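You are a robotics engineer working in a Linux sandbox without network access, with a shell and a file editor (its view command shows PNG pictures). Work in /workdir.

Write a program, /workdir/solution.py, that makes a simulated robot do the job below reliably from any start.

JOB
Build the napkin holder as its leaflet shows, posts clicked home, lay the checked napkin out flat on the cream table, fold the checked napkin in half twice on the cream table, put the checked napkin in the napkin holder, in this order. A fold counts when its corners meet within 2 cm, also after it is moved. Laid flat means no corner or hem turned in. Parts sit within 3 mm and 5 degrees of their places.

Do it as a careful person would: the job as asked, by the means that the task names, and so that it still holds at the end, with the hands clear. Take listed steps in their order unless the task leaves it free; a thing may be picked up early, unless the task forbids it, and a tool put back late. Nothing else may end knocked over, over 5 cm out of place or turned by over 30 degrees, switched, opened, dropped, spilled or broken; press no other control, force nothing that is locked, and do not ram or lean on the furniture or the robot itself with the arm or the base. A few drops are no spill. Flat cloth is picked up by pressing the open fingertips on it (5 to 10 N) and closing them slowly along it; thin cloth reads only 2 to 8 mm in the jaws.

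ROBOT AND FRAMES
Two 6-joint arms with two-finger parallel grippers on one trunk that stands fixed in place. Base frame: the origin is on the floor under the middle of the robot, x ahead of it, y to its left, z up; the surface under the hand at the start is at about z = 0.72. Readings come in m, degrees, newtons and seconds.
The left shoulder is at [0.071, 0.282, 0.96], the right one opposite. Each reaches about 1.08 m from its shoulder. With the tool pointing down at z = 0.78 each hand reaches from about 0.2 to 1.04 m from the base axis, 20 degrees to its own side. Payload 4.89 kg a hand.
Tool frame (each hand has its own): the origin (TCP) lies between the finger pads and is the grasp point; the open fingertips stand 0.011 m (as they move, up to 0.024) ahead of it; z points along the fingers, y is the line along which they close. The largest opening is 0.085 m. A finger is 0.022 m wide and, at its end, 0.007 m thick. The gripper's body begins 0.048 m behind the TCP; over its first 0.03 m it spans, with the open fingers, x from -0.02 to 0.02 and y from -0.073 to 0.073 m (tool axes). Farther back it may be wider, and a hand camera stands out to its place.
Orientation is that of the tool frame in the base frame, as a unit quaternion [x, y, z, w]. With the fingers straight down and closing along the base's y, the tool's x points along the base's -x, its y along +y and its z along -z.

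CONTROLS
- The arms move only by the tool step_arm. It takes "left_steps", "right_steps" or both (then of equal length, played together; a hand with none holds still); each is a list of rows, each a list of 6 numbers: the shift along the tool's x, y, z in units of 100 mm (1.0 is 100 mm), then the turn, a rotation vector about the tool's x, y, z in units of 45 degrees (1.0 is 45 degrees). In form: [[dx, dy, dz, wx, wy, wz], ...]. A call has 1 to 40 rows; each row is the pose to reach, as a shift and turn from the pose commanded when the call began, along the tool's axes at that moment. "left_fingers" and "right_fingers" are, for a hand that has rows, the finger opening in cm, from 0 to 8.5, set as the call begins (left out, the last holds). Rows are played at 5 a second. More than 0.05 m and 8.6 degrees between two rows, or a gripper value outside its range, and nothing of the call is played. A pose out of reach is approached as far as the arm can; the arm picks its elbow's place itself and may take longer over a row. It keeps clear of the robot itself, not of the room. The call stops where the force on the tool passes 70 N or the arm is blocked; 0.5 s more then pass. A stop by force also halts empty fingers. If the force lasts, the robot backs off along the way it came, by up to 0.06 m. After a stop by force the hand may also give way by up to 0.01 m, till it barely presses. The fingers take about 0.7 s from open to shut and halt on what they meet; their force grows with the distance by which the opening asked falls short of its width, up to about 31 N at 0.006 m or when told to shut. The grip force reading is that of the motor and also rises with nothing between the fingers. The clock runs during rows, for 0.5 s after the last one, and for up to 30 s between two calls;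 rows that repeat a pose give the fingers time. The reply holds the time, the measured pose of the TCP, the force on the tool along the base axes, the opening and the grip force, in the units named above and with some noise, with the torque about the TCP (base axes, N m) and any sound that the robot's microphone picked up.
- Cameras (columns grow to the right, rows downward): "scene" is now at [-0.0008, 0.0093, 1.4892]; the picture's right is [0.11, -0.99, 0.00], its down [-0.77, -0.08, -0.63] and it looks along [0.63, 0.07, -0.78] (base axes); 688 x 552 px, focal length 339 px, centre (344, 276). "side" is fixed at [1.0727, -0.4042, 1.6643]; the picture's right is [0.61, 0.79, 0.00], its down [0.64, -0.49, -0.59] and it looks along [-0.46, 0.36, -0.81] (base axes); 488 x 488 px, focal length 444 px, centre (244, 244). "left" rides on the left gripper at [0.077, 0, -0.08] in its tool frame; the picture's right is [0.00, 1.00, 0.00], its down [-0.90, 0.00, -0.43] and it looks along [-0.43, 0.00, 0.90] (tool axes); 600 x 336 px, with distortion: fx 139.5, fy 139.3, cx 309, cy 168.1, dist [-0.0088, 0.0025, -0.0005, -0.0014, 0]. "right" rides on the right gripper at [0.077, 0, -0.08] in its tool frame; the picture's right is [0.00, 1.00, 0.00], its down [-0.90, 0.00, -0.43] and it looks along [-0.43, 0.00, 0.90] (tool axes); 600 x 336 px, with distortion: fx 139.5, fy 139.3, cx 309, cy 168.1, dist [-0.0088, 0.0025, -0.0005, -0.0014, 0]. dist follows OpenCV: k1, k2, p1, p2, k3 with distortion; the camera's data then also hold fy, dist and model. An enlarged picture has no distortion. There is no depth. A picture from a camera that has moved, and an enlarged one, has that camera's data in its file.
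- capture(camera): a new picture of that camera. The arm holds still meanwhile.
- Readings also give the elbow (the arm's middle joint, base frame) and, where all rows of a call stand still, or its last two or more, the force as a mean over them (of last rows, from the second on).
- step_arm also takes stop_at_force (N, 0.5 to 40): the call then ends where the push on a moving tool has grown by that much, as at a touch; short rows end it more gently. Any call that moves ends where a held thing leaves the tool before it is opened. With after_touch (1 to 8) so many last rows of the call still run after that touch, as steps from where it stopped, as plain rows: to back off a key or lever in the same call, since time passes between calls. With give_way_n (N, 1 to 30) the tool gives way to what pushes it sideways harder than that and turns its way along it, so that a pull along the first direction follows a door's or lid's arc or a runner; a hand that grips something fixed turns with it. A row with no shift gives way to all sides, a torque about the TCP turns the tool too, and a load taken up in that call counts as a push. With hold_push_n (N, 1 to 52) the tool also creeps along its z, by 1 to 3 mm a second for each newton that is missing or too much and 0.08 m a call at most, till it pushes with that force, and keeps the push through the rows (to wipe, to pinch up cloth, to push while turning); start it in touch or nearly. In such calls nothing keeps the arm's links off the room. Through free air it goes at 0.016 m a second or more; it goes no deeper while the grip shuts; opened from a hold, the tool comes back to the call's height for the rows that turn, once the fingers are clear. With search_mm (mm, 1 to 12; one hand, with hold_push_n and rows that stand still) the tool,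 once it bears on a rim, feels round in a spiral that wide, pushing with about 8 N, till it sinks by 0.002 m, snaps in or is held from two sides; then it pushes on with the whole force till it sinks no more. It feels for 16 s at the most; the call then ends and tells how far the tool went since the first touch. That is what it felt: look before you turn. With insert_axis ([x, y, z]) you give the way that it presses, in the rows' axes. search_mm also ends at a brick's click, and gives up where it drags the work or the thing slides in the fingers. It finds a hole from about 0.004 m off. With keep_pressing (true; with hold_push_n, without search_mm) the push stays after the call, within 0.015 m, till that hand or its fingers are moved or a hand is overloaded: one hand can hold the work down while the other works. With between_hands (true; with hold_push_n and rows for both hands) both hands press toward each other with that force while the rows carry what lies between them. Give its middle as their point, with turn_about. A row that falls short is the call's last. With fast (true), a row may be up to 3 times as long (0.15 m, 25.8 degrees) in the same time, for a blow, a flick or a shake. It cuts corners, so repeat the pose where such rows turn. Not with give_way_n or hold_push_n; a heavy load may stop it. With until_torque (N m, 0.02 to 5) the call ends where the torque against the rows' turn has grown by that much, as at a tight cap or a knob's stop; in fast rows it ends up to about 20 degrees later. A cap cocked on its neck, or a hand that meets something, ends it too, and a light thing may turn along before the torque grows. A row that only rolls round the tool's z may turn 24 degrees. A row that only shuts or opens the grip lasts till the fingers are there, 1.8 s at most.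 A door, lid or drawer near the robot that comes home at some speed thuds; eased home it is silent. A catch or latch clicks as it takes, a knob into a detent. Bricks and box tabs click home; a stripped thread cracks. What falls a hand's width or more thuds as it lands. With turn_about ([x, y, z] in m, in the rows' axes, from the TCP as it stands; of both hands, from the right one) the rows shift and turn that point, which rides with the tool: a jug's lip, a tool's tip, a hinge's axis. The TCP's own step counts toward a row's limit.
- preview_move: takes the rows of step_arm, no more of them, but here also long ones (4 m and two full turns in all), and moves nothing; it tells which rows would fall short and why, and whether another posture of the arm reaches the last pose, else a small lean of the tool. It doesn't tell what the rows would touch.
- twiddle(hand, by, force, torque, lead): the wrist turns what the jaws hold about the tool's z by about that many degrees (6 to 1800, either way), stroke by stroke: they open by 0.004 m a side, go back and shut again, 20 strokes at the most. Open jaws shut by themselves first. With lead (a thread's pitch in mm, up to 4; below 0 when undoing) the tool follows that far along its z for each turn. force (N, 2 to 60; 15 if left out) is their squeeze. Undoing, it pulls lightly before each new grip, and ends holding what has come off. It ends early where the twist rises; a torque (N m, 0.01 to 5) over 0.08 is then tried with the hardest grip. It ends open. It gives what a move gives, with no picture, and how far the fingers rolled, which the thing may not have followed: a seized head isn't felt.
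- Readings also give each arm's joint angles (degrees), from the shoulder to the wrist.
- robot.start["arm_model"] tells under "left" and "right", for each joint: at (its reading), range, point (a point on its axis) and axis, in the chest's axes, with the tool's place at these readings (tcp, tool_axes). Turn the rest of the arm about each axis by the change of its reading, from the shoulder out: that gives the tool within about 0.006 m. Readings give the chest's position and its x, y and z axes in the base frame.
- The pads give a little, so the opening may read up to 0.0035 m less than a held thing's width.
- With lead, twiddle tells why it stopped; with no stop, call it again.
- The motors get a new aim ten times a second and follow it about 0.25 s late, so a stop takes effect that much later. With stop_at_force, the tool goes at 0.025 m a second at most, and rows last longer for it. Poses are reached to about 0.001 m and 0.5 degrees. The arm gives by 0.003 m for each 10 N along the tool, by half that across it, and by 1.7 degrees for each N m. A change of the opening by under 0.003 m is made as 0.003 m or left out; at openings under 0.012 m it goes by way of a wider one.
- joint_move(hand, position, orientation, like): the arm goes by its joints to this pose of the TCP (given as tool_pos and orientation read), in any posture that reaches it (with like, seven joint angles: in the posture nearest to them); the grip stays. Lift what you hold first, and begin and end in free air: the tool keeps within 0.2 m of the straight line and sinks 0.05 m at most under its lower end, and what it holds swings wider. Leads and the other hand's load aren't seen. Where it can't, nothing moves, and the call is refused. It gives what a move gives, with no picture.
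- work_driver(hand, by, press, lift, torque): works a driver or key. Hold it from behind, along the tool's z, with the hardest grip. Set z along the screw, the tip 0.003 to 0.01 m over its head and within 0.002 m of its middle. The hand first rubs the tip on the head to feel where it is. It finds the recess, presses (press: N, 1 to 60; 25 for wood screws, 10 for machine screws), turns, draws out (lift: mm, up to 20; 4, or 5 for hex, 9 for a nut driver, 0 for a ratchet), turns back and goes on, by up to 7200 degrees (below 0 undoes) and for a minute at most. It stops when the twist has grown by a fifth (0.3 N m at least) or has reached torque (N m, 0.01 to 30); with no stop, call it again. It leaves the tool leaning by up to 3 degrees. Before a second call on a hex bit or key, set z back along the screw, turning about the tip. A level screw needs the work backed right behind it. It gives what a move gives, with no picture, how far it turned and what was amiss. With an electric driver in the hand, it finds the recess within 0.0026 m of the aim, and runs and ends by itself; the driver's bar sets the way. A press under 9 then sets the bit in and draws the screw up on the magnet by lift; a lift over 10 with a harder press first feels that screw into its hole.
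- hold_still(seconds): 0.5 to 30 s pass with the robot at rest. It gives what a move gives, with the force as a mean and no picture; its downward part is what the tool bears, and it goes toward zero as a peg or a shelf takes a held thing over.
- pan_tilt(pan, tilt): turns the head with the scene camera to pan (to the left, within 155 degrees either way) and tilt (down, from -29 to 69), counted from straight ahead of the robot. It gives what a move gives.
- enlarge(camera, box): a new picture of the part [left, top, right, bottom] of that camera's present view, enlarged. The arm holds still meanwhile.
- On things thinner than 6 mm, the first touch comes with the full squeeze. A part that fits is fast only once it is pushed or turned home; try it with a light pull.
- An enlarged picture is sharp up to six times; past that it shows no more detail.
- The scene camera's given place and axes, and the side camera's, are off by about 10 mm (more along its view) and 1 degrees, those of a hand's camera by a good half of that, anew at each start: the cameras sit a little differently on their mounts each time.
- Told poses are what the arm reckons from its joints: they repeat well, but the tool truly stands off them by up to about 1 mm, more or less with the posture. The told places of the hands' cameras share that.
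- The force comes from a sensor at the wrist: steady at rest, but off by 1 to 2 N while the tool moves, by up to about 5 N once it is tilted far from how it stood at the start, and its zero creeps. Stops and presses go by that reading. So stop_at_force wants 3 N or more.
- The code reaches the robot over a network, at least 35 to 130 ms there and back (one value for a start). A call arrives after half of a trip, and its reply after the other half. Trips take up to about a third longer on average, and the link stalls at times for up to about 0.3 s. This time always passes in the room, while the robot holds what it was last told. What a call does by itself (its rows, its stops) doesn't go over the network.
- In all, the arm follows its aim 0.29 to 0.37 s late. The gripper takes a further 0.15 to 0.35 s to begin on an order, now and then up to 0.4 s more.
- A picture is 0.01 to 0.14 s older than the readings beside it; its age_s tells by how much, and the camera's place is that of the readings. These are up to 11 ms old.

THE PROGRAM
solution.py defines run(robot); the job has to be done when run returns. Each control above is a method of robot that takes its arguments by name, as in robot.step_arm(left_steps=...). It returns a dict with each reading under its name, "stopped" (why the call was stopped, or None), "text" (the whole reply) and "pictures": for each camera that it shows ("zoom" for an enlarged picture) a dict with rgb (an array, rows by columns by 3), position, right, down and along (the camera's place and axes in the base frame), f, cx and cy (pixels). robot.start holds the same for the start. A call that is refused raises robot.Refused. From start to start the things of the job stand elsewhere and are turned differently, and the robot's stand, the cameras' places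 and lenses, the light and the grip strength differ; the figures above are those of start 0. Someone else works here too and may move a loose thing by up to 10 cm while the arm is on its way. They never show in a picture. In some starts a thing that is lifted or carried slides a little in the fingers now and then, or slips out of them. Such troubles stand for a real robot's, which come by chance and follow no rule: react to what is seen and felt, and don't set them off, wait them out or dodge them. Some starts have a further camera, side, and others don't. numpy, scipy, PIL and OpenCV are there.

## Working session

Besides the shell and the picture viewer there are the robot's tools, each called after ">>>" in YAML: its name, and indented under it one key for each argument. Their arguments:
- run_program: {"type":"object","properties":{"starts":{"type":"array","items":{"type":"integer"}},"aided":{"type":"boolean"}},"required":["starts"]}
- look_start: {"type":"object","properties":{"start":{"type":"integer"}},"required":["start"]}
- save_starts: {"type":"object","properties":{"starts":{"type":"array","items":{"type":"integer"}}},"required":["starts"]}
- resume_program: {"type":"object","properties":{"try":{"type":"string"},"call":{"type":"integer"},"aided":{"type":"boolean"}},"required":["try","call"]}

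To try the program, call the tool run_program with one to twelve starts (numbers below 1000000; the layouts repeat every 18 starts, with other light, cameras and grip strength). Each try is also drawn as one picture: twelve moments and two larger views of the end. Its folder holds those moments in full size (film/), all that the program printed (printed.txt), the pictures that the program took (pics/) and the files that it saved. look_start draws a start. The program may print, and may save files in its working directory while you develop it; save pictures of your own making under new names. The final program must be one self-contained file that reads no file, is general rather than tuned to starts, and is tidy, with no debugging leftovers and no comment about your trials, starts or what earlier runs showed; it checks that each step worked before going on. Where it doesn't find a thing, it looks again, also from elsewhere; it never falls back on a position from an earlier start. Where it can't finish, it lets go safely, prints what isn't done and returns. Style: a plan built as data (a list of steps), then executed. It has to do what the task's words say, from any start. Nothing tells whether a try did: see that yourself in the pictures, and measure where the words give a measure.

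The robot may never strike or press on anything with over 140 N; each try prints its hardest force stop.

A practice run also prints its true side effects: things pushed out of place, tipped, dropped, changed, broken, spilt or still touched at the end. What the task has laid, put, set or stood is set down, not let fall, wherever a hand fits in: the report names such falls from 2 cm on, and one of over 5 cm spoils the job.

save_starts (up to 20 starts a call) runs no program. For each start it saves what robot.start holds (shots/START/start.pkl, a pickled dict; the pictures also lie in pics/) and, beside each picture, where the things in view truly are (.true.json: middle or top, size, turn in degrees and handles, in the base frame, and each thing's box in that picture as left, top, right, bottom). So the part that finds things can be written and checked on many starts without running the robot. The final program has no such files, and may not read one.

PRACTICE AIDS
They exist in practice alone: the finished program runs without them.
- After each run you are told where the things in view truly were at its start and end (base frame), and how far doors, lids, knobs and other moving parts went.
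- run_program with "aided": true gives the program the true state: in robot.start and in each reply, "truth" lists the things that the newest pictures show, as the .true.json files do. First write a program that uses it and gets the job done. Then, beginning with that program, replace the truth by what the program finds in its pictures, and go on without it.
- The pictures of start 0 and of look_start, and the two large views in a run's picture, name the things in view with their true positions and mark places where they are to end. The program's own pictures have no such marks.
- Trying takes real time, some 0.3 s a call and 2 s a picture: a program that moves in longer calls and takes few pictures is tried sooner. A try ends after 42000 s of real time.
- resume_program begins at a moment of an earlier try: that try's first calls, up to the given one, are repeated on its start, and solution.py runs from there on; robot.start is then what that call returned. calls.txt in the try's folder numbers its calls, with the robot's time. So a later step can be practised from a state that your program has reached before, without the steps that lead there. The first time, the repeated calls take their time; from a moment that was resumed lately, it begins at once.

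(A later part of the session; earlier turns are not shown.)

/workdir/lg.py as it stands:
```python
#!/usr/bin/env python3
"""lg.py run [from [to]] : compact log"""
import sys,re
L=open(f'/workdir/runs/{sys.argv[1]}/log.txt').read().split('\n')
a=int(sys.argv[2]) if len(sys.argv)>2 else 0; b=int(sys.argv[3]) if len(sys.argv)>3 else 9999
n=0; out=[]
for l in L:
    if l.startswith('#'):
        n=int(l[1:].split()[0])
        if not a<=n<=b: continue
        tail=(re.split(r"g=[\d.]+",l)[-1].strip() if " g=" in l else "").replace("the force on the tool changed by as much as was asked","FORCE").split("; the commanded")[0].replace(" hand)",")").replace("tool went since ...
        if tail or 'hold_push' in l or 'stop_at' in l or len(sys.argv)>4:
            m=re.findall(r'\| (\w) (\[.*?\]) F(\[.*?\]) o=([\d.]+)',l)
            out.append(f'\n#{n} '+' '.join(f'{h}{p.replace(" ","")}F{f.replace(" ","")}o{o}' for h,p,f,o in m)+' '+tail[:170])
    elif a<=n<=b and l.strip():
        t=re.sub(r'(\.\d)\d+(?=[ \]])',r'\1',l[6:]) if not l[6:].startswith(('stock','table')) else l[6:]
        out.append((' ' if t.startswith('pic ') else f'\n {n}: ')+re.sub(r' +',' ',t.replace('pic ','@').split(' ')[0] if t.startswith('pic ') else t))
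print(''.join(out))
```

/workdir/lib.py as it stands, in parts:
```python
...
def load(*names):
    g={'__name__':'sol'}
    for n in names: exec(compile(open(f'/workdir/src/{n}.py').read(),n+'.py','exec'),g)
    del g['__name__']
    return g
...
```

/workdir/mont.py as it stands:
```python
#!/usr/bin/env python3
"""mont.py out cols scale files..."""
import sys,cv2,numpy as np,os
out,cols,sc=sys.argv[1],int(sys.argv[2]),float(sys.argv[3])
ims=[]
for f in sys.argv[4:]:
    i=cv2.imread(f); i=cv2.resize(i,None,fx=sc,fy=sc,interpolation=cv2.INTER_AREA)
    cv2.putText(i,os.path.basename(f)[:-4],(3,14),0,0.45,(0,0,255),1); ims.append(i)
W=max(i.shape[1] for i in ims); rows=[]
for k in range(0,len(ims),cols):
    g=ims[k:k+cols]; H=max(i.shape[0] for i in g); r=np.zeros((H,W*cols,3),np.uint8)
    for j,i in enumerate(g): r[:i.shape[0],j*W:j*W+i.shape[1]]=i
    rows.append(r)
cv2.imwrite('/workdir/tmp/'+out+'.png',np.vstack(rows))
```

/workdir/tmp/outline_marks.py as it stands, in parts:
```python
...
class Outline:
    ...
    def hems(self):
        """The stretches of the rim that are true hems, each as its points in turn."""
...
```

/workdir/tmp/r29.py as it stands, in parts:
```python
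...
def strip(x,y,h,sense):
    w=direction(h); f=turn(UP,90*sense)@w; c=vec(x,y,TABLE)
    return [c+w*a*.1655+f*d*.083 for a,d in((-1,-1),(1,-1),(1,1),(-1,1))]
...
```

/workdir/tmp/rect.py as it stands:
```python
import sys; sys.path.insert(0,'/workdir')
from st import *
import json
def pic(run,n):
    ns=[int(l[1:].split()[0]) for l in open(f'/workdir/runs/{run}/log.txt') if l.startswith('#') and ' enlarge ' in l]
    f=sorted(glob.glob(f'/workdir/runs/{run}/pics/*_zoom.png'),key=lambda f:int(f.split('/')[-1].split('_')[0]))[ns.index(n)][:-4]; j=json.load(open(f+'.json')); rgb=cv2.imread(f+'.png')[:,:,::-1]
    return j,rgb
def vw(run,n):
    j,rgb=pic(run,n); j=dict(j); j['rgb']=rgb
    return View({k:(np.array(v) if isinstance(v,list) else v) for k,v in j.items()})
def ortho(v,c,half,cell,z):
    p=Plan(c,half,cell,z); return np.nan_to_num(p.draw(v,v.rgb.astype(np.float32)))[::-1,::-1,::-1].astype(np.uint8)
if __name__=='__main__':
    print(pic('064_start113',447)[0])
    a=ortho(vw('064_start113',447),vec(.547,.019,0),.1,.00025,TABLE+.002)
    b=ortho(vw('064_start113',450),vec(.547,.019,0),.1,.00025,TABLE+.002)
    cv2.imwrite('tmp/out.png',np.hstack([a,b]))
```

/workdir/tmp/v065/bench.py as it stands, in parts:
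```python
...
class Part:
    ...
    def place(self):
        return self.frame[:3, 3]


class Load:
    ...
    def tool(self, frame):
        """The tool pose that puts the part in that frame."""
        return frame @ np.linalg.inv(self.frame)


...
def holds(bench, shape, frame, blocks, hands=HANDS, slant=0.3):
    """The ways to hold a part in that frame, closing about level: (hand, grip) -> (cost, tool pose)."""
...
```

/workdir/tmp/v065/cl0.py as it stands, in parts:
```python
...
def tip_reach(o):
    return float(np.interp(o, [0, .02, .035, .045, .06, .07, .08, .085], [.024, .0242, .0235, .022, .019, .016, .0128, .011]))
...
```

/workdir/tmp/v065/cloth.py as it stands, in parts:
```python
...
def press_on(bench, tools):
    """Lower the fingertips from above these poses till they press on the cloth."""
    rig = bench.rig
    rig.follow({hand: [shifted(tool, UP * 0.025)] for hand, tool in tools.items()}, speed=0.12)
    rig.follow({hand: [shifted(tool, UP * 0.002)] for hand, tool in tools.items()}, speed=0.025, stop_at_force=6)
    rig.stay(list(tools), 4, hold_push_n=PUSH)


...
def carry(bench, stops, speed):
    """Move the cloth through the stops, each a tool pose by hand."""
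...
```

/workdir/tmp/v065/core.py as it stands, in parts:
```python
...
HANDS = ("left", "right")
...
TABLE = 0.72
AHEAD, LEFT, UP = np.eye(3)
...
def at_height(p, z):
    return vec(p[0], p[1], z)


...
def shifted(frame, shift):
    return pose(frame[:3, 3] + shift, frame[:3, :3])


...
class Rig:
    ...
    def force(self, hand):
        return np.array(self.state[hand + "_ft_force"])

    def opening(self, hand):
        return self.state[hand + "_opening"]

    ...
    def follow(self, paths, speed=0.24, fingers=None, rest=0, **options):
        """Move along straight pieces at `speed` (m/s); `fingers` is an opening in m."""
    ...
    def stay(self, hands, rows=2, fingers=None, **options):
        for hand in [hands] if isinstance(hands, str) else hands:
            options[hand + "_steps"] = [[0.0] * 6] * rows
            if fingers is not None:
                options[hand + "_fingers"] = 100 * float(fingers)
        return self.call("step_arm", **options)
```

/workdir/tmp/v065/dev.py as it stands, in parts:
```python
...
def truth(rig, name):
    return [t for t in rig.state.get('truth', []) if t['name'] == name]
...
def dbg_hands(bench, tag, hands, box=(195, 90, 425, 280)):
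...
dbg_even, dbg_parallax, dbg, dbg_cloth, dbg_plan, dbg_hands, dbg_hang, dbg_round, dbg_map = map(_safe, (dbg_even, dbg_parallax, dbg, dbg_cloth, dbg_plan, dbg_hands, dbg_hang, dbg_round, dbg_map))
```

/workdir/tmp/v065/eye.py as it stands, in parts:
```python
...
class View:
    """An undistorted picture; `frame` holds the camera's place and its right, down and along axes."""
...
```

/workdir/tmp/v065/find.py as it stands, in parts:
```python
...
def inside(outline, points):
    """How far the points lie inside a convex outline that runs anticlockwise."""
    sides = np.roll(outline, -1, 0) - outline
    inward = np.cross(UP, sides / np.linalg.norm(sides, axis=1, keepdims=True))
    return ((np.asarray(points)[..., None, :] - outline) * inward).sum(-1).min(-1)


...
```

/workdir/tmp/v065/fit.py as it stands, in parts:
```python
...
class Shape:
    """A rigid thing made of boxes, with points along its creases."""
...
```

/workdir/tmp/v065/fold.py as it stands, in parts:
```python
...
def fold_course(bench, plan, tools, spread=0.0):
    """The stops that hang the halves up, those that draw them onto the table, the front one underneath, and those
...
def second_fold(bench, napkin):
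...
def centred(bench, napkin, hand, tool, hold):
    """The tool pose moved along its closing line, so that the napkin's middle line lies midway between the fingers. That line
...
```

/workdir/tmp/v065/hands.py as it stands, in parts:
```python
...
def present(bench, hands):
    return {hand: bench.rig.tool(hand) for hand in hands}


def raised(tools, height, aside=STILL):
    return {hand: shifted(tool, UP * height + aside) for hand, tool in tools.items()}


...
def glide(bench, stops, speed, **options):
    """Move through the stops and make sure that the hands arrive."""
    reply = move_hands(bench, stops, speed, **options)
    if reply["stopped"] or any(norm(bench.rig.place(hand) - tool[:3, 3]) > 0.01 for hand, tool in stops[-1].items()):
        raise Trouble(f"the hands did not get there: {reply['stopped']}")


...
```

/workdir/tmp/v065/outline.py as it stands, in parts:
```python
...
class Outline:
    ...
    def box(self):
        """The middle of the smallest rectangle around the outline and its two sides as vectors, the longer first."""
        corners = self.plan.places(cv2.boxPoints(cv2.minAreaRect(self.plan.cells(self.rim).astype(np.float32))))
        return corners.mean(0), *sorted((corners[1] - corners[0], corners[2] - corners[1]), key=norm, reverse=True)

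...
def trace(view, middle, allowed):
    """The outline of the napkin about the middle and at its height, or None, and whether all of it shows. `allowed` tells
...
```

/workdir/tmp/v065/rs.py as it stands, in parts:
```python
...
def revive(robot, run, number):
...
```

```bash
cd /workdir; cat > tmp/fs.py <<'EOF'
"corner places through fold 2 and stow, relative to the held line; layers ordered"
import sys,re,glob,numpy as np,pickle
for run in sys.argv[1:]:
  for d in sorted(glob.glob(f'runs/{run}*')):
    on=False; P={}; seen=set()
    for l in open(d+'/log.txt'):
        if l.startswith('#'):
            for h,v in re.findall(r'\| ([lr]) (\[[^\]]*\])',l): P[h]=np.array(eval(v))
            n=l.split()[0]; continue
        l=l[6:].strip()
        if l.startswith('STEP'):
            on=re.search('half again|put the',l); seen=set()
            if on: print(d[5:],on[0])
        if not on: continue
        m=re.match(r'(\w+) o \S+ (\[\[.*?\]\])',l)
        if m and m[1] not in seen and m[1]!='tent': seen.add(m[1]); tag=m[1]; c=np.array(eval(m[2]))
        elif l.startswith('cloth'):
            k=int(l.split()[1]); t=pickle.load(open(f'{d}/d{k:03d}_state.pk','rb'))['truth']; tag=f'c{k}'; c=(np.array(t['own_corners'])-(0,0,.72))*1000
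        else: continue
        if np.ptp(c[:,:2],axis=0).max()>200: o=c.mean(0)*(1,1,0)
        elif tag[0]=='c': o=c.mean(0)*(1,1,0)
        else: o=(P['l']+P['r'])*500*(1,1,0)
        print(f'   {tag:5s}{n:5s}',' '.join('(%4d %4d %3d)'%tuple(np.round(x-o)) for x in c))
EOF
python3 tmp/fs.py 065
```

```text
065_start120 half again
   shut #500  (-146    2   1) (-136   -4  10) ( 136   -2   7) ( 146    4   1)
   hang #504  (   0  -50  28) ( -13  -67  44) (   9  -66  42) (   7  -55  30)
   down #507  (-156  -52   4) (-141  -66  18) (-131  -62   1) (-153  -46   4)
   c79  #513  ( -10    4   3) (   4   -9  19) (  14   -5   1) (  -8   10   4)
065_start120 put the
   c84  #551  ( -10    4   3) (   4   -9  19) (  14   -5   1) (  -8   10   4)
   shut #562  (-154  -55   3) (-141  -69  19) (-131  -65   1) (-151  -49   3)
   hang #566  (-102  -60   4) (-114  -72  23) ( -96  -72  16) (-102  -58   2)
   in   #569  (-152  -59  17) (-137  -71  31) (-138  -71  13) (-153  -59  16)
   c85  #576  (  -7    6  17) (   8   -6  31) (   7   -6  13) (  -7    6  16)
065_start122 half again
   shut #647  ( 137    1   1) (-135    4   1) (-144   -5   8) ( 142    0   1)
   hang #651  (   8   71  46) (  -5   63  42) (   0   38  17) (   7   65  39)
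   down #654  (-133   67   7) (-144   63   2) (-167   32   8) (-142   49   5)
   c82  #660  (  14   13   6) (   3    9   1) ( -21  -19   8) (   5   -4   5)
065_start122 put the
   c85  #679  (  14   13   6) (   3    9   1) ( -21  -19   8) (   5   -4   5)
   shut #693  (-125   77   5) (-124   82   1) (-154   50   6) (-133   60   4)
   hang #697  (-105   86  24) (-103   80  27) (-119   56   1) (-112   74  23)
   in   #700  (-125   91  18) (-124   83  15) (-154   64  22) (-129   79  23)
   c86  #707  (   8   12  18) (  10    4  15) ( -22  -16  22) (   4    0  23)
065_start124 half again
   shut #582  ( 144    2   2) (-139   -1   2) (-139   -1   3) ( 135   -1   3)
   hang #586  (   7  -62  20) (  -2  -73  41) ( -11  -74  43) (  13  -71  41)
   down #589  (-158  -50   1) (-144  -65   2) (-143  -67   2) (-135  -65   1)
   c100 #595  ( -14   12   1) (   1   -3   2) (   2   -5   3) (  10   -3   1)
065_start124 put the
   c102 #601  ( -14   12   1) (   1   -3   2) (   2   -5   3) (  10   -3   1)
   shut #612  (-158  -49   1) (-143  -65   2) (-142  -66   3) (-135  -64   1)
   hang #616  (-115  -65   1) (-107  -76  18) (-106  -81  21) ( -99  -77   9)
   in   #619  (-157  -63  13) (-139  -75  16) (-138  -77  16) (-143  -77  13)
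   c103 #626  ( -13   10  13) (   5   -2  15) (   7   -4  16) (   2   -4  13)
065_start126 half again
   shut #637  ( 138    6   7) (-136   -4  12) (-138   -8   1) ( 136    7   1)
   hang #641  (  20  -79  38) ( -20  -86  41) (  14  -83  14) (   8  -77  39)
   down #644  (-135  -87   1) (-139  -95  18) (-164  -87   1) (-141  -77   7)
   c82  #650  (  10   -1   1) (   5   -8  19) ( -19   -1   1) (   3    9   7)
065_start126 put the
   c85  #671  (  10   -1   1) (   5   -8  19) ( -19   -1   1) (   3    9   7)
   shut #682  (-121  -71   1) (-123  -78  19) (-148  -69   1) (-126  -60   8)
   hang #685  (-101  -47  12) (-113  -65  34) (-115   48   1) (-122   20   2)
   in   #688  (-144  -47  13) (-130  -69  24) (-160   50  56) (-162   21  22)
   c86  #695  (   6  -35  13) (  18  -58  23) ( -11   61  55) ( -14   32  22)
065_start127 half again
   c84  #512  (-163  -17   1) ( 164   12   2) ( 165   21   1) (-167  -16   1)
   shut #529  (-134   -9   2) ( 136    7   2) ( 140   14   1) (-140  -12   1)
   hang #533  (   2  -78  48) (  12  -84  42) (   3  -78  36) (   3  -84  40)
   down #536  (-141  -76   4) (-136  -81   1) (-145  -74   2) (-146  -80   3)
   c85  #542  (   2    1   4) (   6   -3   1) (  -4    4   2) (  -4   -2   3)
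065_start127 put the
   c90  #580  (   2    1   4) (   6   -3   1) (  -4    4   2) (  -4   -2   3)
   shut #591  (-137  -74   2) (-143  -73   1) (-152  -65   2) (-153  -70   3)
   hang #595  ( -96  -74  21) ( -97  -70  -2) (-109  -68  -1) (-109  -69   0)
   in   #598  (-133  -83  13) (-153  -72  13) (-155  -70  14) (-155  -71  15)
   c91  #605  (  16   -9  13) (  -4    2  13) (  -6    4  14) (  -6    3  15)
065_start128 half again
   c80  #508  (-168   -5  10) (-162   -5   1) ( 170    5  10) ( 160    4  15)
   shut #526  (-143   -4   9) (-139   -5   2) ( 146    6  10) ( 136    3  15)
   hang #530  ( -24   78  42) ( -13   76  39) (   2   64  26) (  17   79  48)
   down #533  (-147   75  16) (-147   72   9) (-157   61   1) (-138   75   3)
   c81  #539  (   0    4  16) (   0    1   9) ( -10  -10   1) (   9    4   3)
065_start128 put the
   c84  #560  (   0    4  16) (   0    1   9) ( -10  -10   1) (   9    4   3)
   shut #574  (-143   70  16) (-145   67   9) (-158   55   1) (-142   68   3)
   hang #578  (-111   84  23) (-108   72  13) (-107   55 -14) ( -96   62  -3)
   in   #581  (-135   85  23) (-140   74  19) (-162   55  27) (-153   62  14)
   c85  #588  (  12   16  23) (   8    5  19) ( -14  -14  27) (  -6   -7  14)
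065_start129 half again
   shut #518  ( 137   -5   1) (-126   15   1) (-142   -2   1) ( 131   -9   2)
   hang #522  (  -5  -74  37) (   1  -60  55) (  -4  -78  42) (   5  -78  41)
   down #525  (-144  -73   2) (-130  -58   3) (-145  -79   2) (-138  -77   1)
   c93  #531  (  -4   -1   2) (   9   13   3) (  -6   -7   2) (   2   -5   2)
065_start129 put the
   c96  #552  (  -4   -1   2) (   9   13   3) (  -6   -7   2) (   2   -5   2)
   shut #563  (-144  -68   2) (-127  -55   3) (-139  -76   2) (-138  -72   1)
   hang #566  (-114  -67   2) ( -97  -54  25) (-102  -79  16) (-107  -68   1)
   in   #569  (-154  -71  19) (-126  -57  15) (-138  -82  13) (-152  -72  18)
   c97  #576  ( -11    0  18) (  17   13  15) (   4  -12  13) (  -9   -2  18)
065_start130 half again
   shut #432  (-144  -15   1) ( 141   10   1) ( 138    3   3) (-136    3   3)
   hang #436  (   1   61  25) (   4   77  40) (  11   70  44) (  -5   77  43)
   down #439  (-161   57   1) (-140   74   2) (-133   70   1) (-145   73   4)
   c82  #445  ( -16  -12   1) (   5    5   2) (  12    2   1) (  -1    5   4)
065_start130 put the
   c85  #466  ( -16  -12   1) (   5    5   2) (  12    2   1) (  -1    5   4)
   shut #480  (-158   64   1) (-144   78   2) (-138   75   1) (-125   89   3)
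   hang #484  (-107   67   1) (-110   83   1) (-102   79   1) (-104   87  27)
   in   #487  (-153   71  17) (-154   86  17) (-150   83  13) (-124   91  14)
   c86  #494  (  -8  -12  17) (  -8    3  17) (  -4    0  13) (  21    9  16)
065_start130 half again
   shut #688  (-142    1   1) ( 143   -3   7) ( 134    0   5) (-135    3   6)
   hang #692  (  14   70  29) (  16   71  26) (  16   79  42) (  -5   81  41)
   down #695  (-155   71   1) (-155   69   1) (-137   79   1) (-145   75   9)
   c95  #701  (  -7   -2   1) (  -7   -4   1) (  11    6   1) (   3    2  10)
065_start130 put the
   c98  #722  (  -7   -2   1) (  -7   -4   1) (  11    6   1) (   3    2  10)
   shut #736  (-153   83   2) (-153   83   1) (-136   92   1) (-135   88  11)
   hang #740  (-117   72   1) (-116   83   1) (-101   91  10) (-118   74  21)
   in   #743  (-158   76  13) (-156   86  14) (-141   94  13) (-138   80  22)
   c99  #750  ( -10   -7  14) (  -8    2  14) (   7   10  13) (  10   -4  22)
065_start131 half again
   shut #519  (-133   -3   3) ( 136   -3   5) ( 138    2   1) (-140    3   7)
   hang #523  (  -4  -72  48) (  17  -77  44) (  12  -72  39) (  -7  -65  41)
   down #526  (-138  -72   6) (-137  -80   1) (-140  -74   1) (-144  -66  10)
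   c80  #532  (   1    1   5) (   3   -7   1) (   0   -1   1) (  -5    7  10)
065_start131 put the
   c85  #570  (   1    1   5) (   3   -7   1) (   0   -1   1) (  -5    7  10)
   shut #581  (-134  -68   2) (-142  -71   1) (-145  -65   1) (-146  -56  11)
   hang #585  (-103  -65  18) ( -97  -64  -7) (-103  -64  -5) (-114  -53   3)
   in   #588  (-139  -68  14) (-158  -67  13) (-158  -65  14) (-153  -53  24)
   c86  #595  (  13   -4  14) (  -6   -4  13) (  -6   -2  14) (  -2   10  24)
```

```bash
cd /workdir; cat tmp/pv.py; ls runs/065_start124/s5[7-9]* runs/065_start124/s6*; python3 lg.py 065_start124 566 596 | cut -c1-220
```

```text
"pv.py out cols scale run:call ..."
import sys; sys.path.insert(0,'/workdir/tmp')
from rect import *
out,cols,sc=sys.argv[1],int(sys.argv[2]),float(sys.argv[3]); ims=[]
for a in sys.argv[4:]:
    r,n=a.split(':'); im=cv2.resize(pic(r.replace('_','_start'),int(n))[1][:,:,::-1].copy(),None,fx=sc,fy=sc,interpolation=cv2.INTER_AREA); cv2.putText(im,a,(3,14),0,.5,(0,0,255),1); ims.append(im)
H=max(i.shape[0] for i in ims); W=max(i.shape[1] for i in ims); R=-(-len(ims)//cols); M=np.zeros((H*R,W*cols,3),np.uint8)
for k,i in enumerate(ims): M[k//cols*H:k//cols*H+i.shape[0],k%cols*W:k%cols*W+i.shape[1]]=i
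cv2.imwrite(f'/workdir/tmp/{out}.png',M)
runs/065_start124/s577l_tent.jpg
runs/065_start124/s578r_tent.jpg
runs/065_start124/s582l_shut.jpg
runs/065_start124/s583r_shut.jpg
runs/065_start124/s586l_hang.jpg
runs/065_start124/s587r_hang.jpg
runs/065_start124/s589l_down.jpg
runs/065_start124/s612l_shut.jpg
runs/065_start124/s613r_shut.jpg
runs/065_start124/s616l_hang.jpg
runs/065_start124/s617r_hang.jpg
runs/065_start124/s619l_in.jpg
runs/065_start124/s620r_in.jpg
runs/065_start124/s684s_hang.jpg
runs/065_start124/s685_hang.png

 569: unmoved 0 47
 570: centred left -0.0 0.39
 571: centred right -0.0 0.39
#573 l[0.6471,0.224,0.7419]F[0.1,0.1,0.2]o0.058 r[0.6446,0.1017,0.7435]F[-0.7,-1.2,2.2]o0.058 
#574 l[0.6482,0.2237,0.741]F[-1.8,0.7,13.7]o0.058 r[0.6445,0.1026,0.7432]F[-1.1,-3.3,11.7]o0.0592 
#575 l[0.6488,0.2235,0.7459]F[0.7,0.2,12.9]o0.0176 r[0.6446,0.1032,0.7481]F[-1.0,0.5,15.0]o0.0176 
 577: tent o 0.0 [[794, 87, 2], [499, 92, 2], [499, 92, 3], [788, 87, 3]] d [295, 1, 289, 6, 295, 289] tool []
 578: tent o 0.0 [[794, 87, 2], [499, 92, 2], [499, 92, 3], [788, 87, 3]] d [295, 1, 289, 6, 295, 289] tool []
 579: pinch [(0.0032, 30.9), (0.0027, 28.1)]
 581: even [[1.4, 6.2], [-0.7, 4.4]] across [1. 0.]
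 582: shut o 0.0 [[791, 92, 2], [508, 89, 2], [508, 89, 3], [782, 89, 3]] d [283, 1, 274, 10, 283, 274] tool []
 583: shut o 0.0 [[791, 92, 2], [508, 89, 2], [508, 89, 3], [782, 89, 3]] d [283, 1, 274, 10, 283, 274] tool []
#585 l[0.646,0.2259,0.9235]F[0.3,-2.2,0.1]o0.0032 r[0.6433,0.1016,0.9248]F[-0.2,1.9,-0.8]o0.0027 stopped in row 1 (right): FORCE
 585: span 0.1 0.118
 586: hang o 0.0 [[652, 102, 20], [643, 91, 41], [634, 90, 43], [658, 93, 41]] d [25, 9, 24, 24, 32, 15] tool []
 587: hang o 0.0 [[649, 102, 20], [641, 91, 41], [632, 90, 43], [656, 93, 41]] d [25, 9, 24, 24, 31, 15] tool []
 589: down o 0.0 [[540, 123, 1], [554, 108, 2], [555, 106, 2], [563, 108, 1]] d [21, 2, 8, 27, 23, 9] tool []
 595: cloth 100 #595 a=0.2 box=0.181x0.1 open=0.2 top=0.7 d=[21, 2, 8, 28, 23, 9] z=[1, 2, 3, 1]
 595: STEP put the napkin in the holder 2218
 595: plan fetch (np.float64(1.02), array([0., 0., 0.]))
```

```bash
cd /workdir; ./mont.py a 4 0.95 runs/065_start124/s5[7-8]*.jpg runs/065_start124/c100.jpg
```

```text
(no output)
```

View /workdir/tmp/a.png

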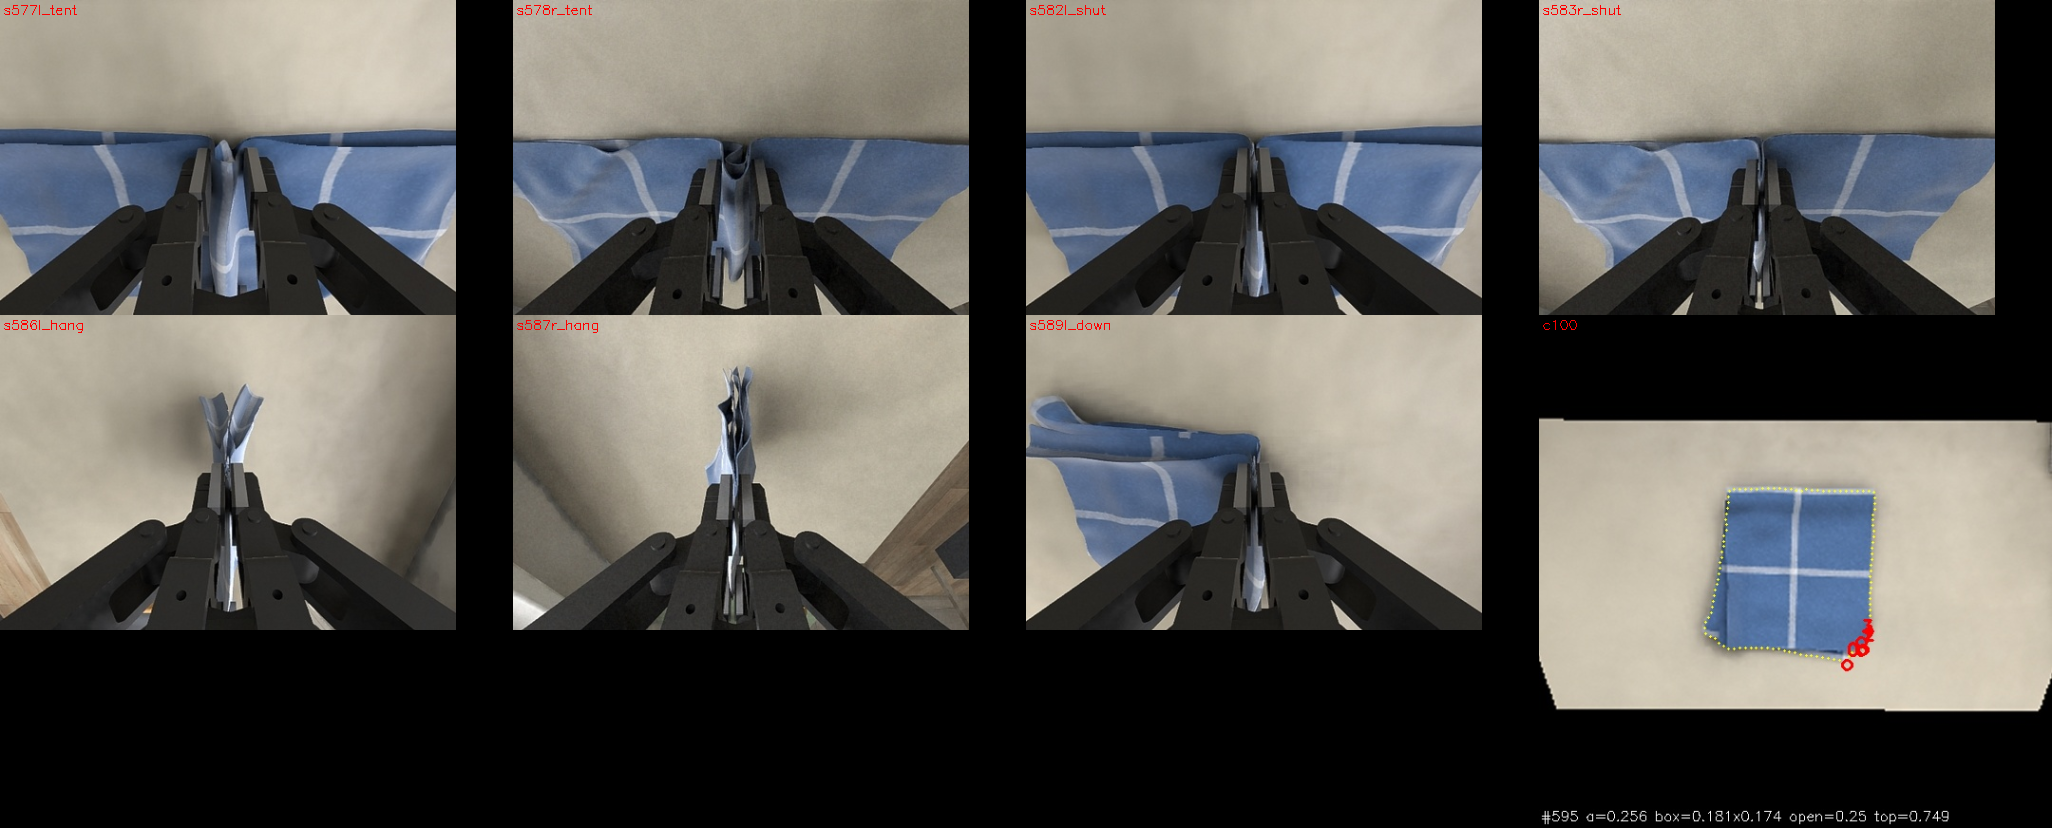

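```bash
cd /workdir; cat src/rs.py; cat mk.py; sed -n 563,576p runs/065_start124/calls.txt | cut -c1-150; f(){ ls runs/065_start$1/s*_$2.jpg | tail -n $3 | head -n 2; }; ./mont.py a 6 0.7 $(for s in 122 126 127 129 130; do ls runs/065_start$s/s*_tent.jpg; done) runs/065_start126/c082.jpg runs/065_start127/c085.jpg runs/065_start130/c082.jpg runs/065_start131/c080.jpg runs/065_start127/s59[12]*.jpg runs/065_start131/s58[12]*.jpg
```

```text
class Revived:
    def __init__(self, robot, start): self._r, self.start = robot, start
    def __getattr__(self, n): return getattr(self._r, n)
def revive(robot, run, number):
    "a Bench as it was at picture `number` of that run"
    s = pickle.load(open(f'/workdir/runs/{run}/d{number:03d}_state.pk', 'rb'))
    start = dict(pickle.load(open('/workdir/shots/0/start.pkl', 'rb'))); start.update({k: v for k, v in robot.start.items() if k != 'pictures'})
    if 'eyes' not in s:
        start['pictures'] = {h: robot.capture(camera=h)['pictures'][h] for h in HANDS}
    bench = Bench(Revived(robot, start))
    if 'eyes' in s:
        for h in HANDS:
            e = bench.eyes[h]; e.mount, e.trim, e.white, e.lens.f, e.lens.centre = s['eyes'][h]
        bench.fitted = {k: POST if k[0] == 'post' else SLAT for k in s['fitted']}
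        for k, v in s['more'].items(): setattr(bench, k, v)
    else:
        for l in open(f'/workdir/runs/{run}/log.txt'):
            if '>> calib' in l:
                bench.eyes[l.split()[2]].trim = jolted(np.eye(4), np.array(l.split('[')[1].split(']')[0].split(), float) / 1000)
        bench.fitted = {k: POST if k[0] == 'post' else SLAT for k in SEATS}
    bench.table, bench.holder, bench.spot, bench.trail = s['table'], s['holder'], s['spot'], s['trail']
    bench.back, bench.back_end = s['back']
    bench.napkin = None if s['middle'] is None else at_height(s['middle'], TABLE)
    return bench
def peek(bench, hand, middle, distance=0.4):
    "picture of the napkin by this hand, leaving the other where it is"
    if 1:
        side = SIDES[hand]
        tool = bench.eyes[hand].aim(middle, distance, facing(0, 0, -side * 25), 0.07)
        bench.travel(hand, tool, fingers=0.085)
        view = bench.eyes[hand].look(area(middle, 0.24, 0))
    napkin, whole = trace(view, middle, lambda p: inside(bench.table, p) > -0.02)
    dbg_cloth(bench, view, napkin, whole)
    return napkin
#!/usr/bin/env python3
import sys
open('/workdir/solution.py','w').write('\n'.join(open('/workdir/src/'+n+'.py').read() for n in sys.argv[1:]))
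compile(open('/workdir/solution.py').read(),'solution.py','exec')
563 1089.2 s step_arm
564 1091.0 s step_arm
565 1091.1 s enlarge
566 1094.9 s step_arm
567 1100.3 s step_arm
568 1103.0 s step_arm
569 1103.1 s enlarge
570 1103.3 s enlarge
571 1103.4 s enlarge
572 1105.0 s step_arm
573 1106.8 s step_arm
574 1109.1 s step_arm
575 1112.5 s step_arm
576 1113.6 s step_arm
```

View /workdir/tmp/a.png

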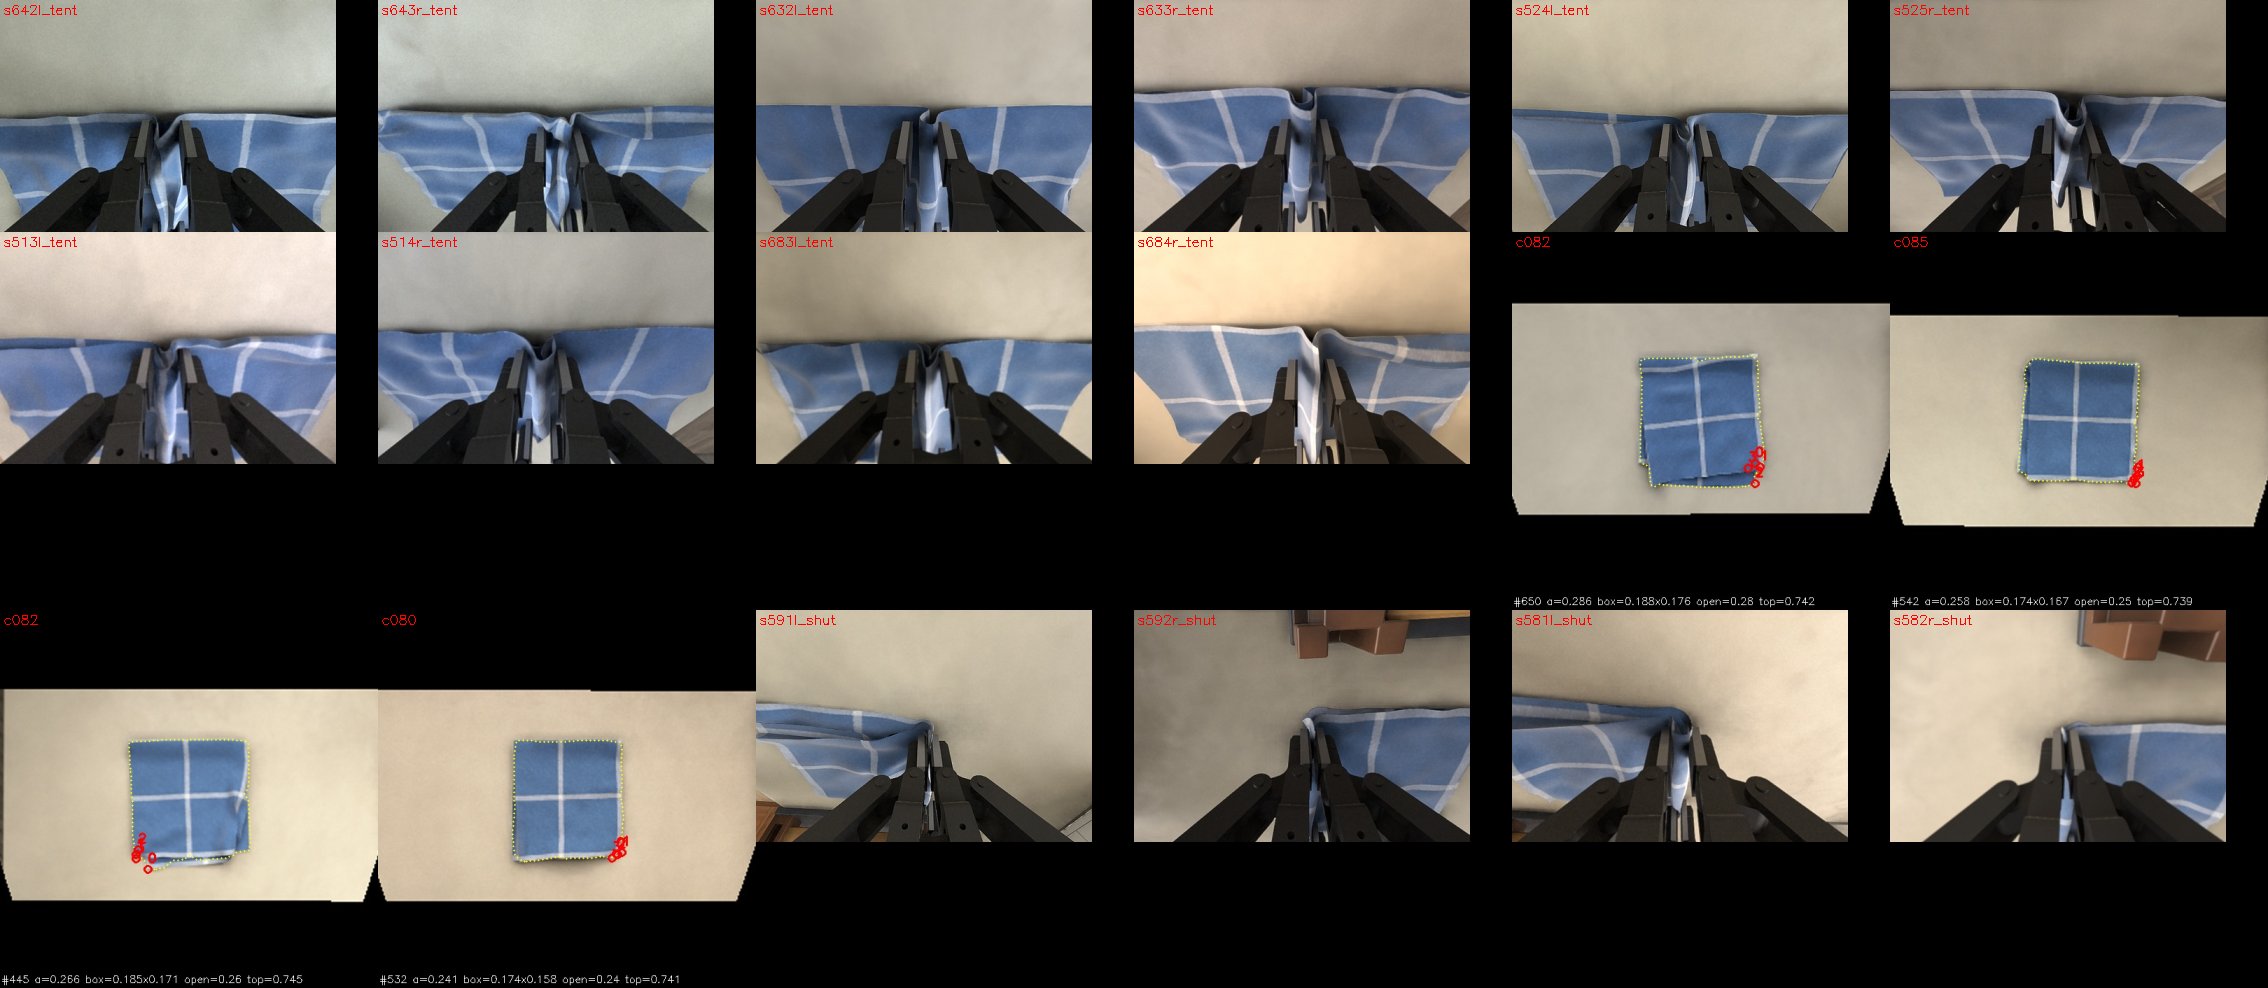

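```bash
cd /workdir; cat > tmp/zm.py <<'EOF'
import sys,cv2,numpy as np,glob
cols=int(sys.argv[1]); box=eval(sys.argv[2]); k=float(sys.argv[3]); ims=[]
for a in sys.argv[4:]:
    r,n=a.split(':'); f=glob.glob(f"runs/{r.replace('_','_start',1)}*/s{n}*")[0]; im=cv2.imread(f)[box[1]:box[3],box[0]:box[2]]
    im=cv2.resize(im,None,fx=k,fy=k,interpolation=cv2.INTER_CUBIC); im=(255*(im/255)**.7).astype(np.uint8); cv2.putText(im,a,(3,14),0,.5,(0,0,255),1); ims.append(im)
H,W=ims[0].shape[:2]; R=-(-len(ims)//cols); M=np.zeros((H*R,W*cols,3),np.uint8)
for k,i in enumerate(ims): M[k//cols*H:k//cols*H+i.shape[0],k%cols*W:k%cols*W+i.shape[1]]=i
cv2.imwrite('tmp/a.png',M)
EOF
python3 tmp/zm.py 6 "(165,60,305,220)" 2.2 065_124:578 065_126:633 065_127:525 065_129:514 065_130:683 065_122:642  065_124:583 065_126:638 065_127:530 065_129:519 065_130:688 065_122:647 065_124:587 065_126:642 065_127:534 065_129:523 065_130:692 065_122:651
```

```text
(no output)
```

View /workdir/tmp/a.png

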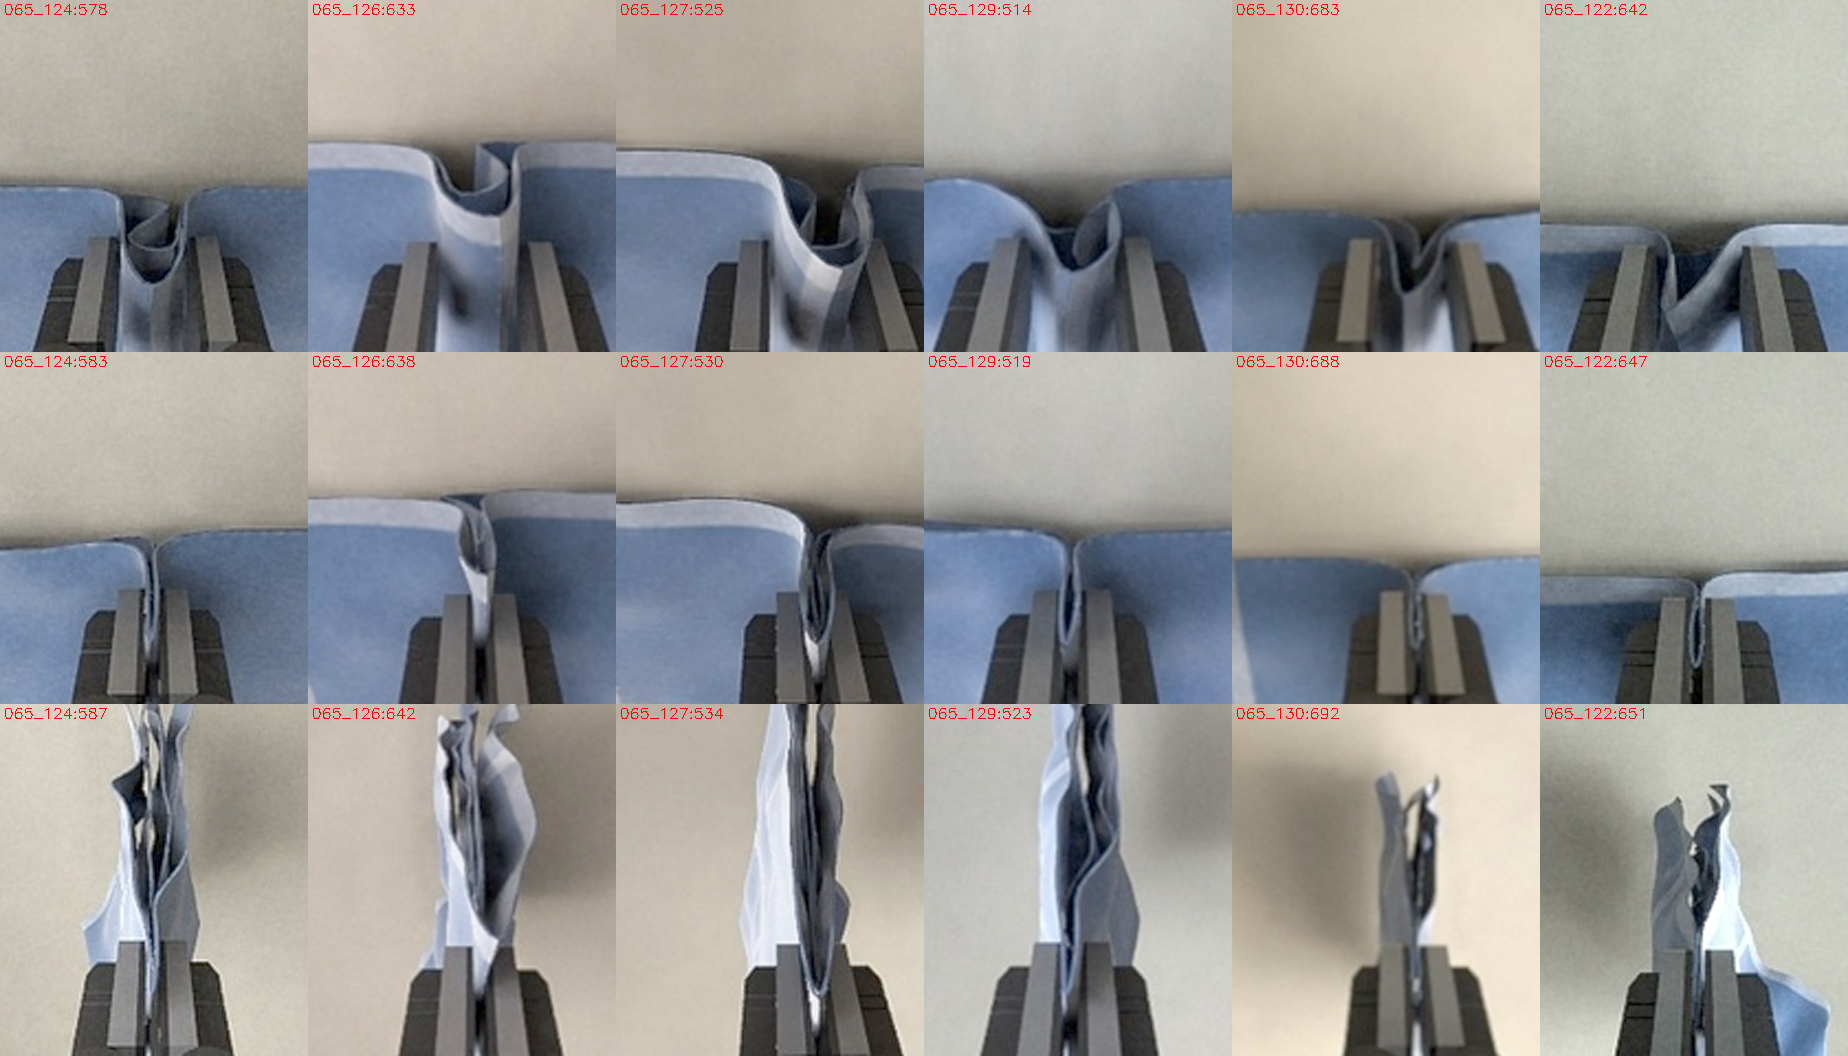

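```bash
cd /workdir; grep -n "def reload_view" -A8 lib.py; cat >> src/rs.py <<'EOF'
def old_napkin(bench, run, number):
    d = pickle.load(open(f'/workdir/runs/{run}/d{number:03d}_cloth.pkl', 'rb'))[0]
    v = View.__new__(View); v.__dict__.update(d); v.fingers = [(Shape(b), f) for b, f in d['fingers']]
    v.logs = np.log(cv2.GaussianBlur(v.rgb.astype(np.float32), (0, 0), 0.7) + 12)
    return trace(v, bench.napkin, lambda p: inside(bench.table, p) > -0.02)[0]
def close_up(bench, tag, hands):
    dbg_hands(bench, tag, hands, (245, 135, 373, 215))
    t = truth(bench.rig, 'checked napkin'); c = np.array(t[0]['own_corners']); o = at_height((bench.rig.place('left') + bench.rig.place('right')) / 2, TABLE)
    print(f'{tag:6s}', [round(1000 * bench.rig.opening(h), 1) for h in HANDS], ' '.join('(%d %d %d)' % tuple(np.round(1000 * (x - o))) for x in c))
EOF
cat > src/x1.py <<'EOF'
RUN, PIC = '065_start124', 99
BITE, GAPS, FORCE, RISE = 0.046, (0.034, 0.02, 0.008), 14, 0.0
def run(robot):
    bench = revive(robot, RUN, PIC); rig = bench.rig; napkin = old_napkin(bench, RUN, PIC)
    globals()['variant'] = lambda n, o: o[0]
    plan = second_fold(bench, napkin); holds = plan.holds
    tools = {h: centred(bench, napkin, h, t, holds[h]) for h, t in plan.tools.items()}
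    tools = {h: shifted(t, t[:3, 2] * (tip_reach(0.058) - tip_reach(BITE))) for h, t in tools.items()}
    opn = [max(HANDS, key=lambda h: holds[h].point @ bench.hems[0])]
    glide(bench, [raised(tools, 0.04)], 0.15, fingers=BITE)
    press_on(bench, tools, FORCE, -bench.hems[0] * 0.008)
    for gap in GAPS:
        rig.stay(HANDS, 3, fingers=gap, hold_push_n=FORCE)
        close_up(bench, f'g{gap*1000:.0f}', opn)
    rig.follow({h: [shifted(rig.tool(h), UP * (0.00065 * max(rig.force(h)[2] - 1.5, FORCE - 2) + RISE))] for h in HANDS})
    rig.stay(HANDS, 4, fingers=0)
    close_up(bench, 'shut', HANDS)
    carry(bench, [next(fold_course(bench, plan, present(bench, HANDS))[0])], 0.12)
    close_up(bench, 'hang', opn)
EOF
./mk.py core eye fit find outline bench build hands room flat fold dev rs x1
```

```text
25:def reload_view(g,f):
26-    "dbg pickle -> View, things"
27-    v,things=pickle.load(open(f,'rb')); T=v['told']
28-    w=g['View'](dict(rgb=v['rgb'],position=T[:3,3],right=T[:3,0],down=T[:3,1],along=T[:3,2],f=v['f'],cx=v['centre'][0]+.5,cy=v['centre'][1]+.5),white=v['white'])
29-    w.frame=v['frame']; w.fingers=[(g['Shape'](b),F) for b,F in v['fingers']]
30-    kinds={len(g[k].boxes):g[k] for k in('POST','SLAT','PLATE')}
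31-    return w,[(kinds.get(len(b)) or g['Shape'](b),F) for b,F in things]
```

>>> resume_program:
  try: "065_start124"
  call: 568
  aided: true

```text
start 124: the program ran to its end; ended at 1125 s after 18 calls; force stops 0; side effects: nh napkin is still touched; picture: runs/066_start124/film.png
truly, at the start (base frame, m): oak slat middle [0.374, 0.002, 0.736], turned -88.0 degrees; oak slat middle [0.326, -0.004, 0.736], turned -81.0 degrees; oak slat middle [0.554, -0.183, 0.736], turned 1.0 degrees; oak slat middle [0.588, -0.219, 0.736], turned -2.0 degrees; grooved post middle [0.526, -0.322, 0.735], turned 172.0 degrees; grooved post middle [0.519, -0.401, 0.735], turned -72.0 degrees; grooved post middle [0.34, -0.163, 0.735], turned -143.0 degrees; grooved post middle [0.412, -0.275, 0.735], turned -113.0 degrees; checked napkin middle [0.569, 0.338, 0.741], its own corners [[0.517, 0.345, 0.734], [0.577, 0.25, 0.722], [0.649, 0.351, 0.721], [0.518, 0.461, 0.721]], 20% lying open; cream table top [0.635, -0.32, 0.72], turned -90.0 degrees; napkin holder top [0.54, -0.005, 0.732], turned -90.0 degrees; napkin holder leaflet middle [0.821, -0.305, 0.853], turned -93.0 degrees; napkin holder middle [0.54, -0.005, 0.73], turned -90.0 degrees
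truly, at the end (base frame, m): oak slat middle [0.513, -0.14, 0.76], turned 179.0 degrees; oak slat middle [0.511, -0.361, 0.76], turned 0.0 degrees; oak slat middle [0.403, -0.249, 0.76], turned -90.0 degrees; oak slat middle [0.622, -0.25, 0.76], turned 90.0 degrees; grooved post middle [0.623, -0.141, 0.756], turned 179.0 degrees; grooved post middle [0.622, -0.361, 0.756], turned 90.0 degrees; grooved post middle [0.402, -0.359, 0.756], turned -1.0 degrees; grooved post middle [0.403, -0.139, 0.756], turned -92.0 degrees; checked napkin middle [0.644, 0.168, 0.83], its own corners [[0.651, 0.099, 0.744], [0.646, 0.089, 0.746], [0.634, 0.092, 0.751], [0.658, 0.102, 0.75]], 7% lying open; cream table top [0.635, -0.32, 0.72], turned -90.0 degrees; napkin holder top [0.513, -0.25, 0.732], turned -90.0 degrees; napkin holder middle [0.513, -0.25, 0.73], turned -90.0 degrees
truly, parts that move: left front window handle turns from 0 (shut) to 90 (open) degrees: 0 at the start, 0 to 0 on the way, 0 at the end
g34    [33.6, 33.2] (162 -75 2) (-161 -71 2) (-160 -71 3) (156 -76 3)
g20    [17.6, 19.1] (154 -75 2) (-153 -71 2) (-152 -71 3) (148 -76 3)
g8     [8.8, 4.4] (151 -74 2) (-151 -68 2) (-147 -72 2) (145 -74 3)
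shut   [3.6, 3.2] (152 -66 2) (-151 -69 1) (-147 -72 1) (145 -66 3)
hang   [3.6, 3.2] (5 -65 24) (0 -75 26) (-13 -71 31) (13 -62 30)
```

```bash
cd /workdir; ls runs/066_start124/; grep -o "real=[0-9]*" runs/066_start124/log.txt | tr '\n' ' '; ./mont.py a 6 0.7 runs/066_start124/s0*.jpg
```

```text
calls.txt
film
film.png
log.txt
pics
printed.txt
s008r_g34.jpg
s010r_g20.jpg
s012r_g8.jpg
s015l_shut.jpg
s016r_shut.jpg
s018r_hang.jpg
solution.py
real=1565 real=1566 real=1567 real=1567 real=1574 real=1591 real=1605 real=1606 real=1621 real=1622 real=1638 real=1641 real=1654 real=1666 real=1667 real=1668 real=1682 real=1683 
```

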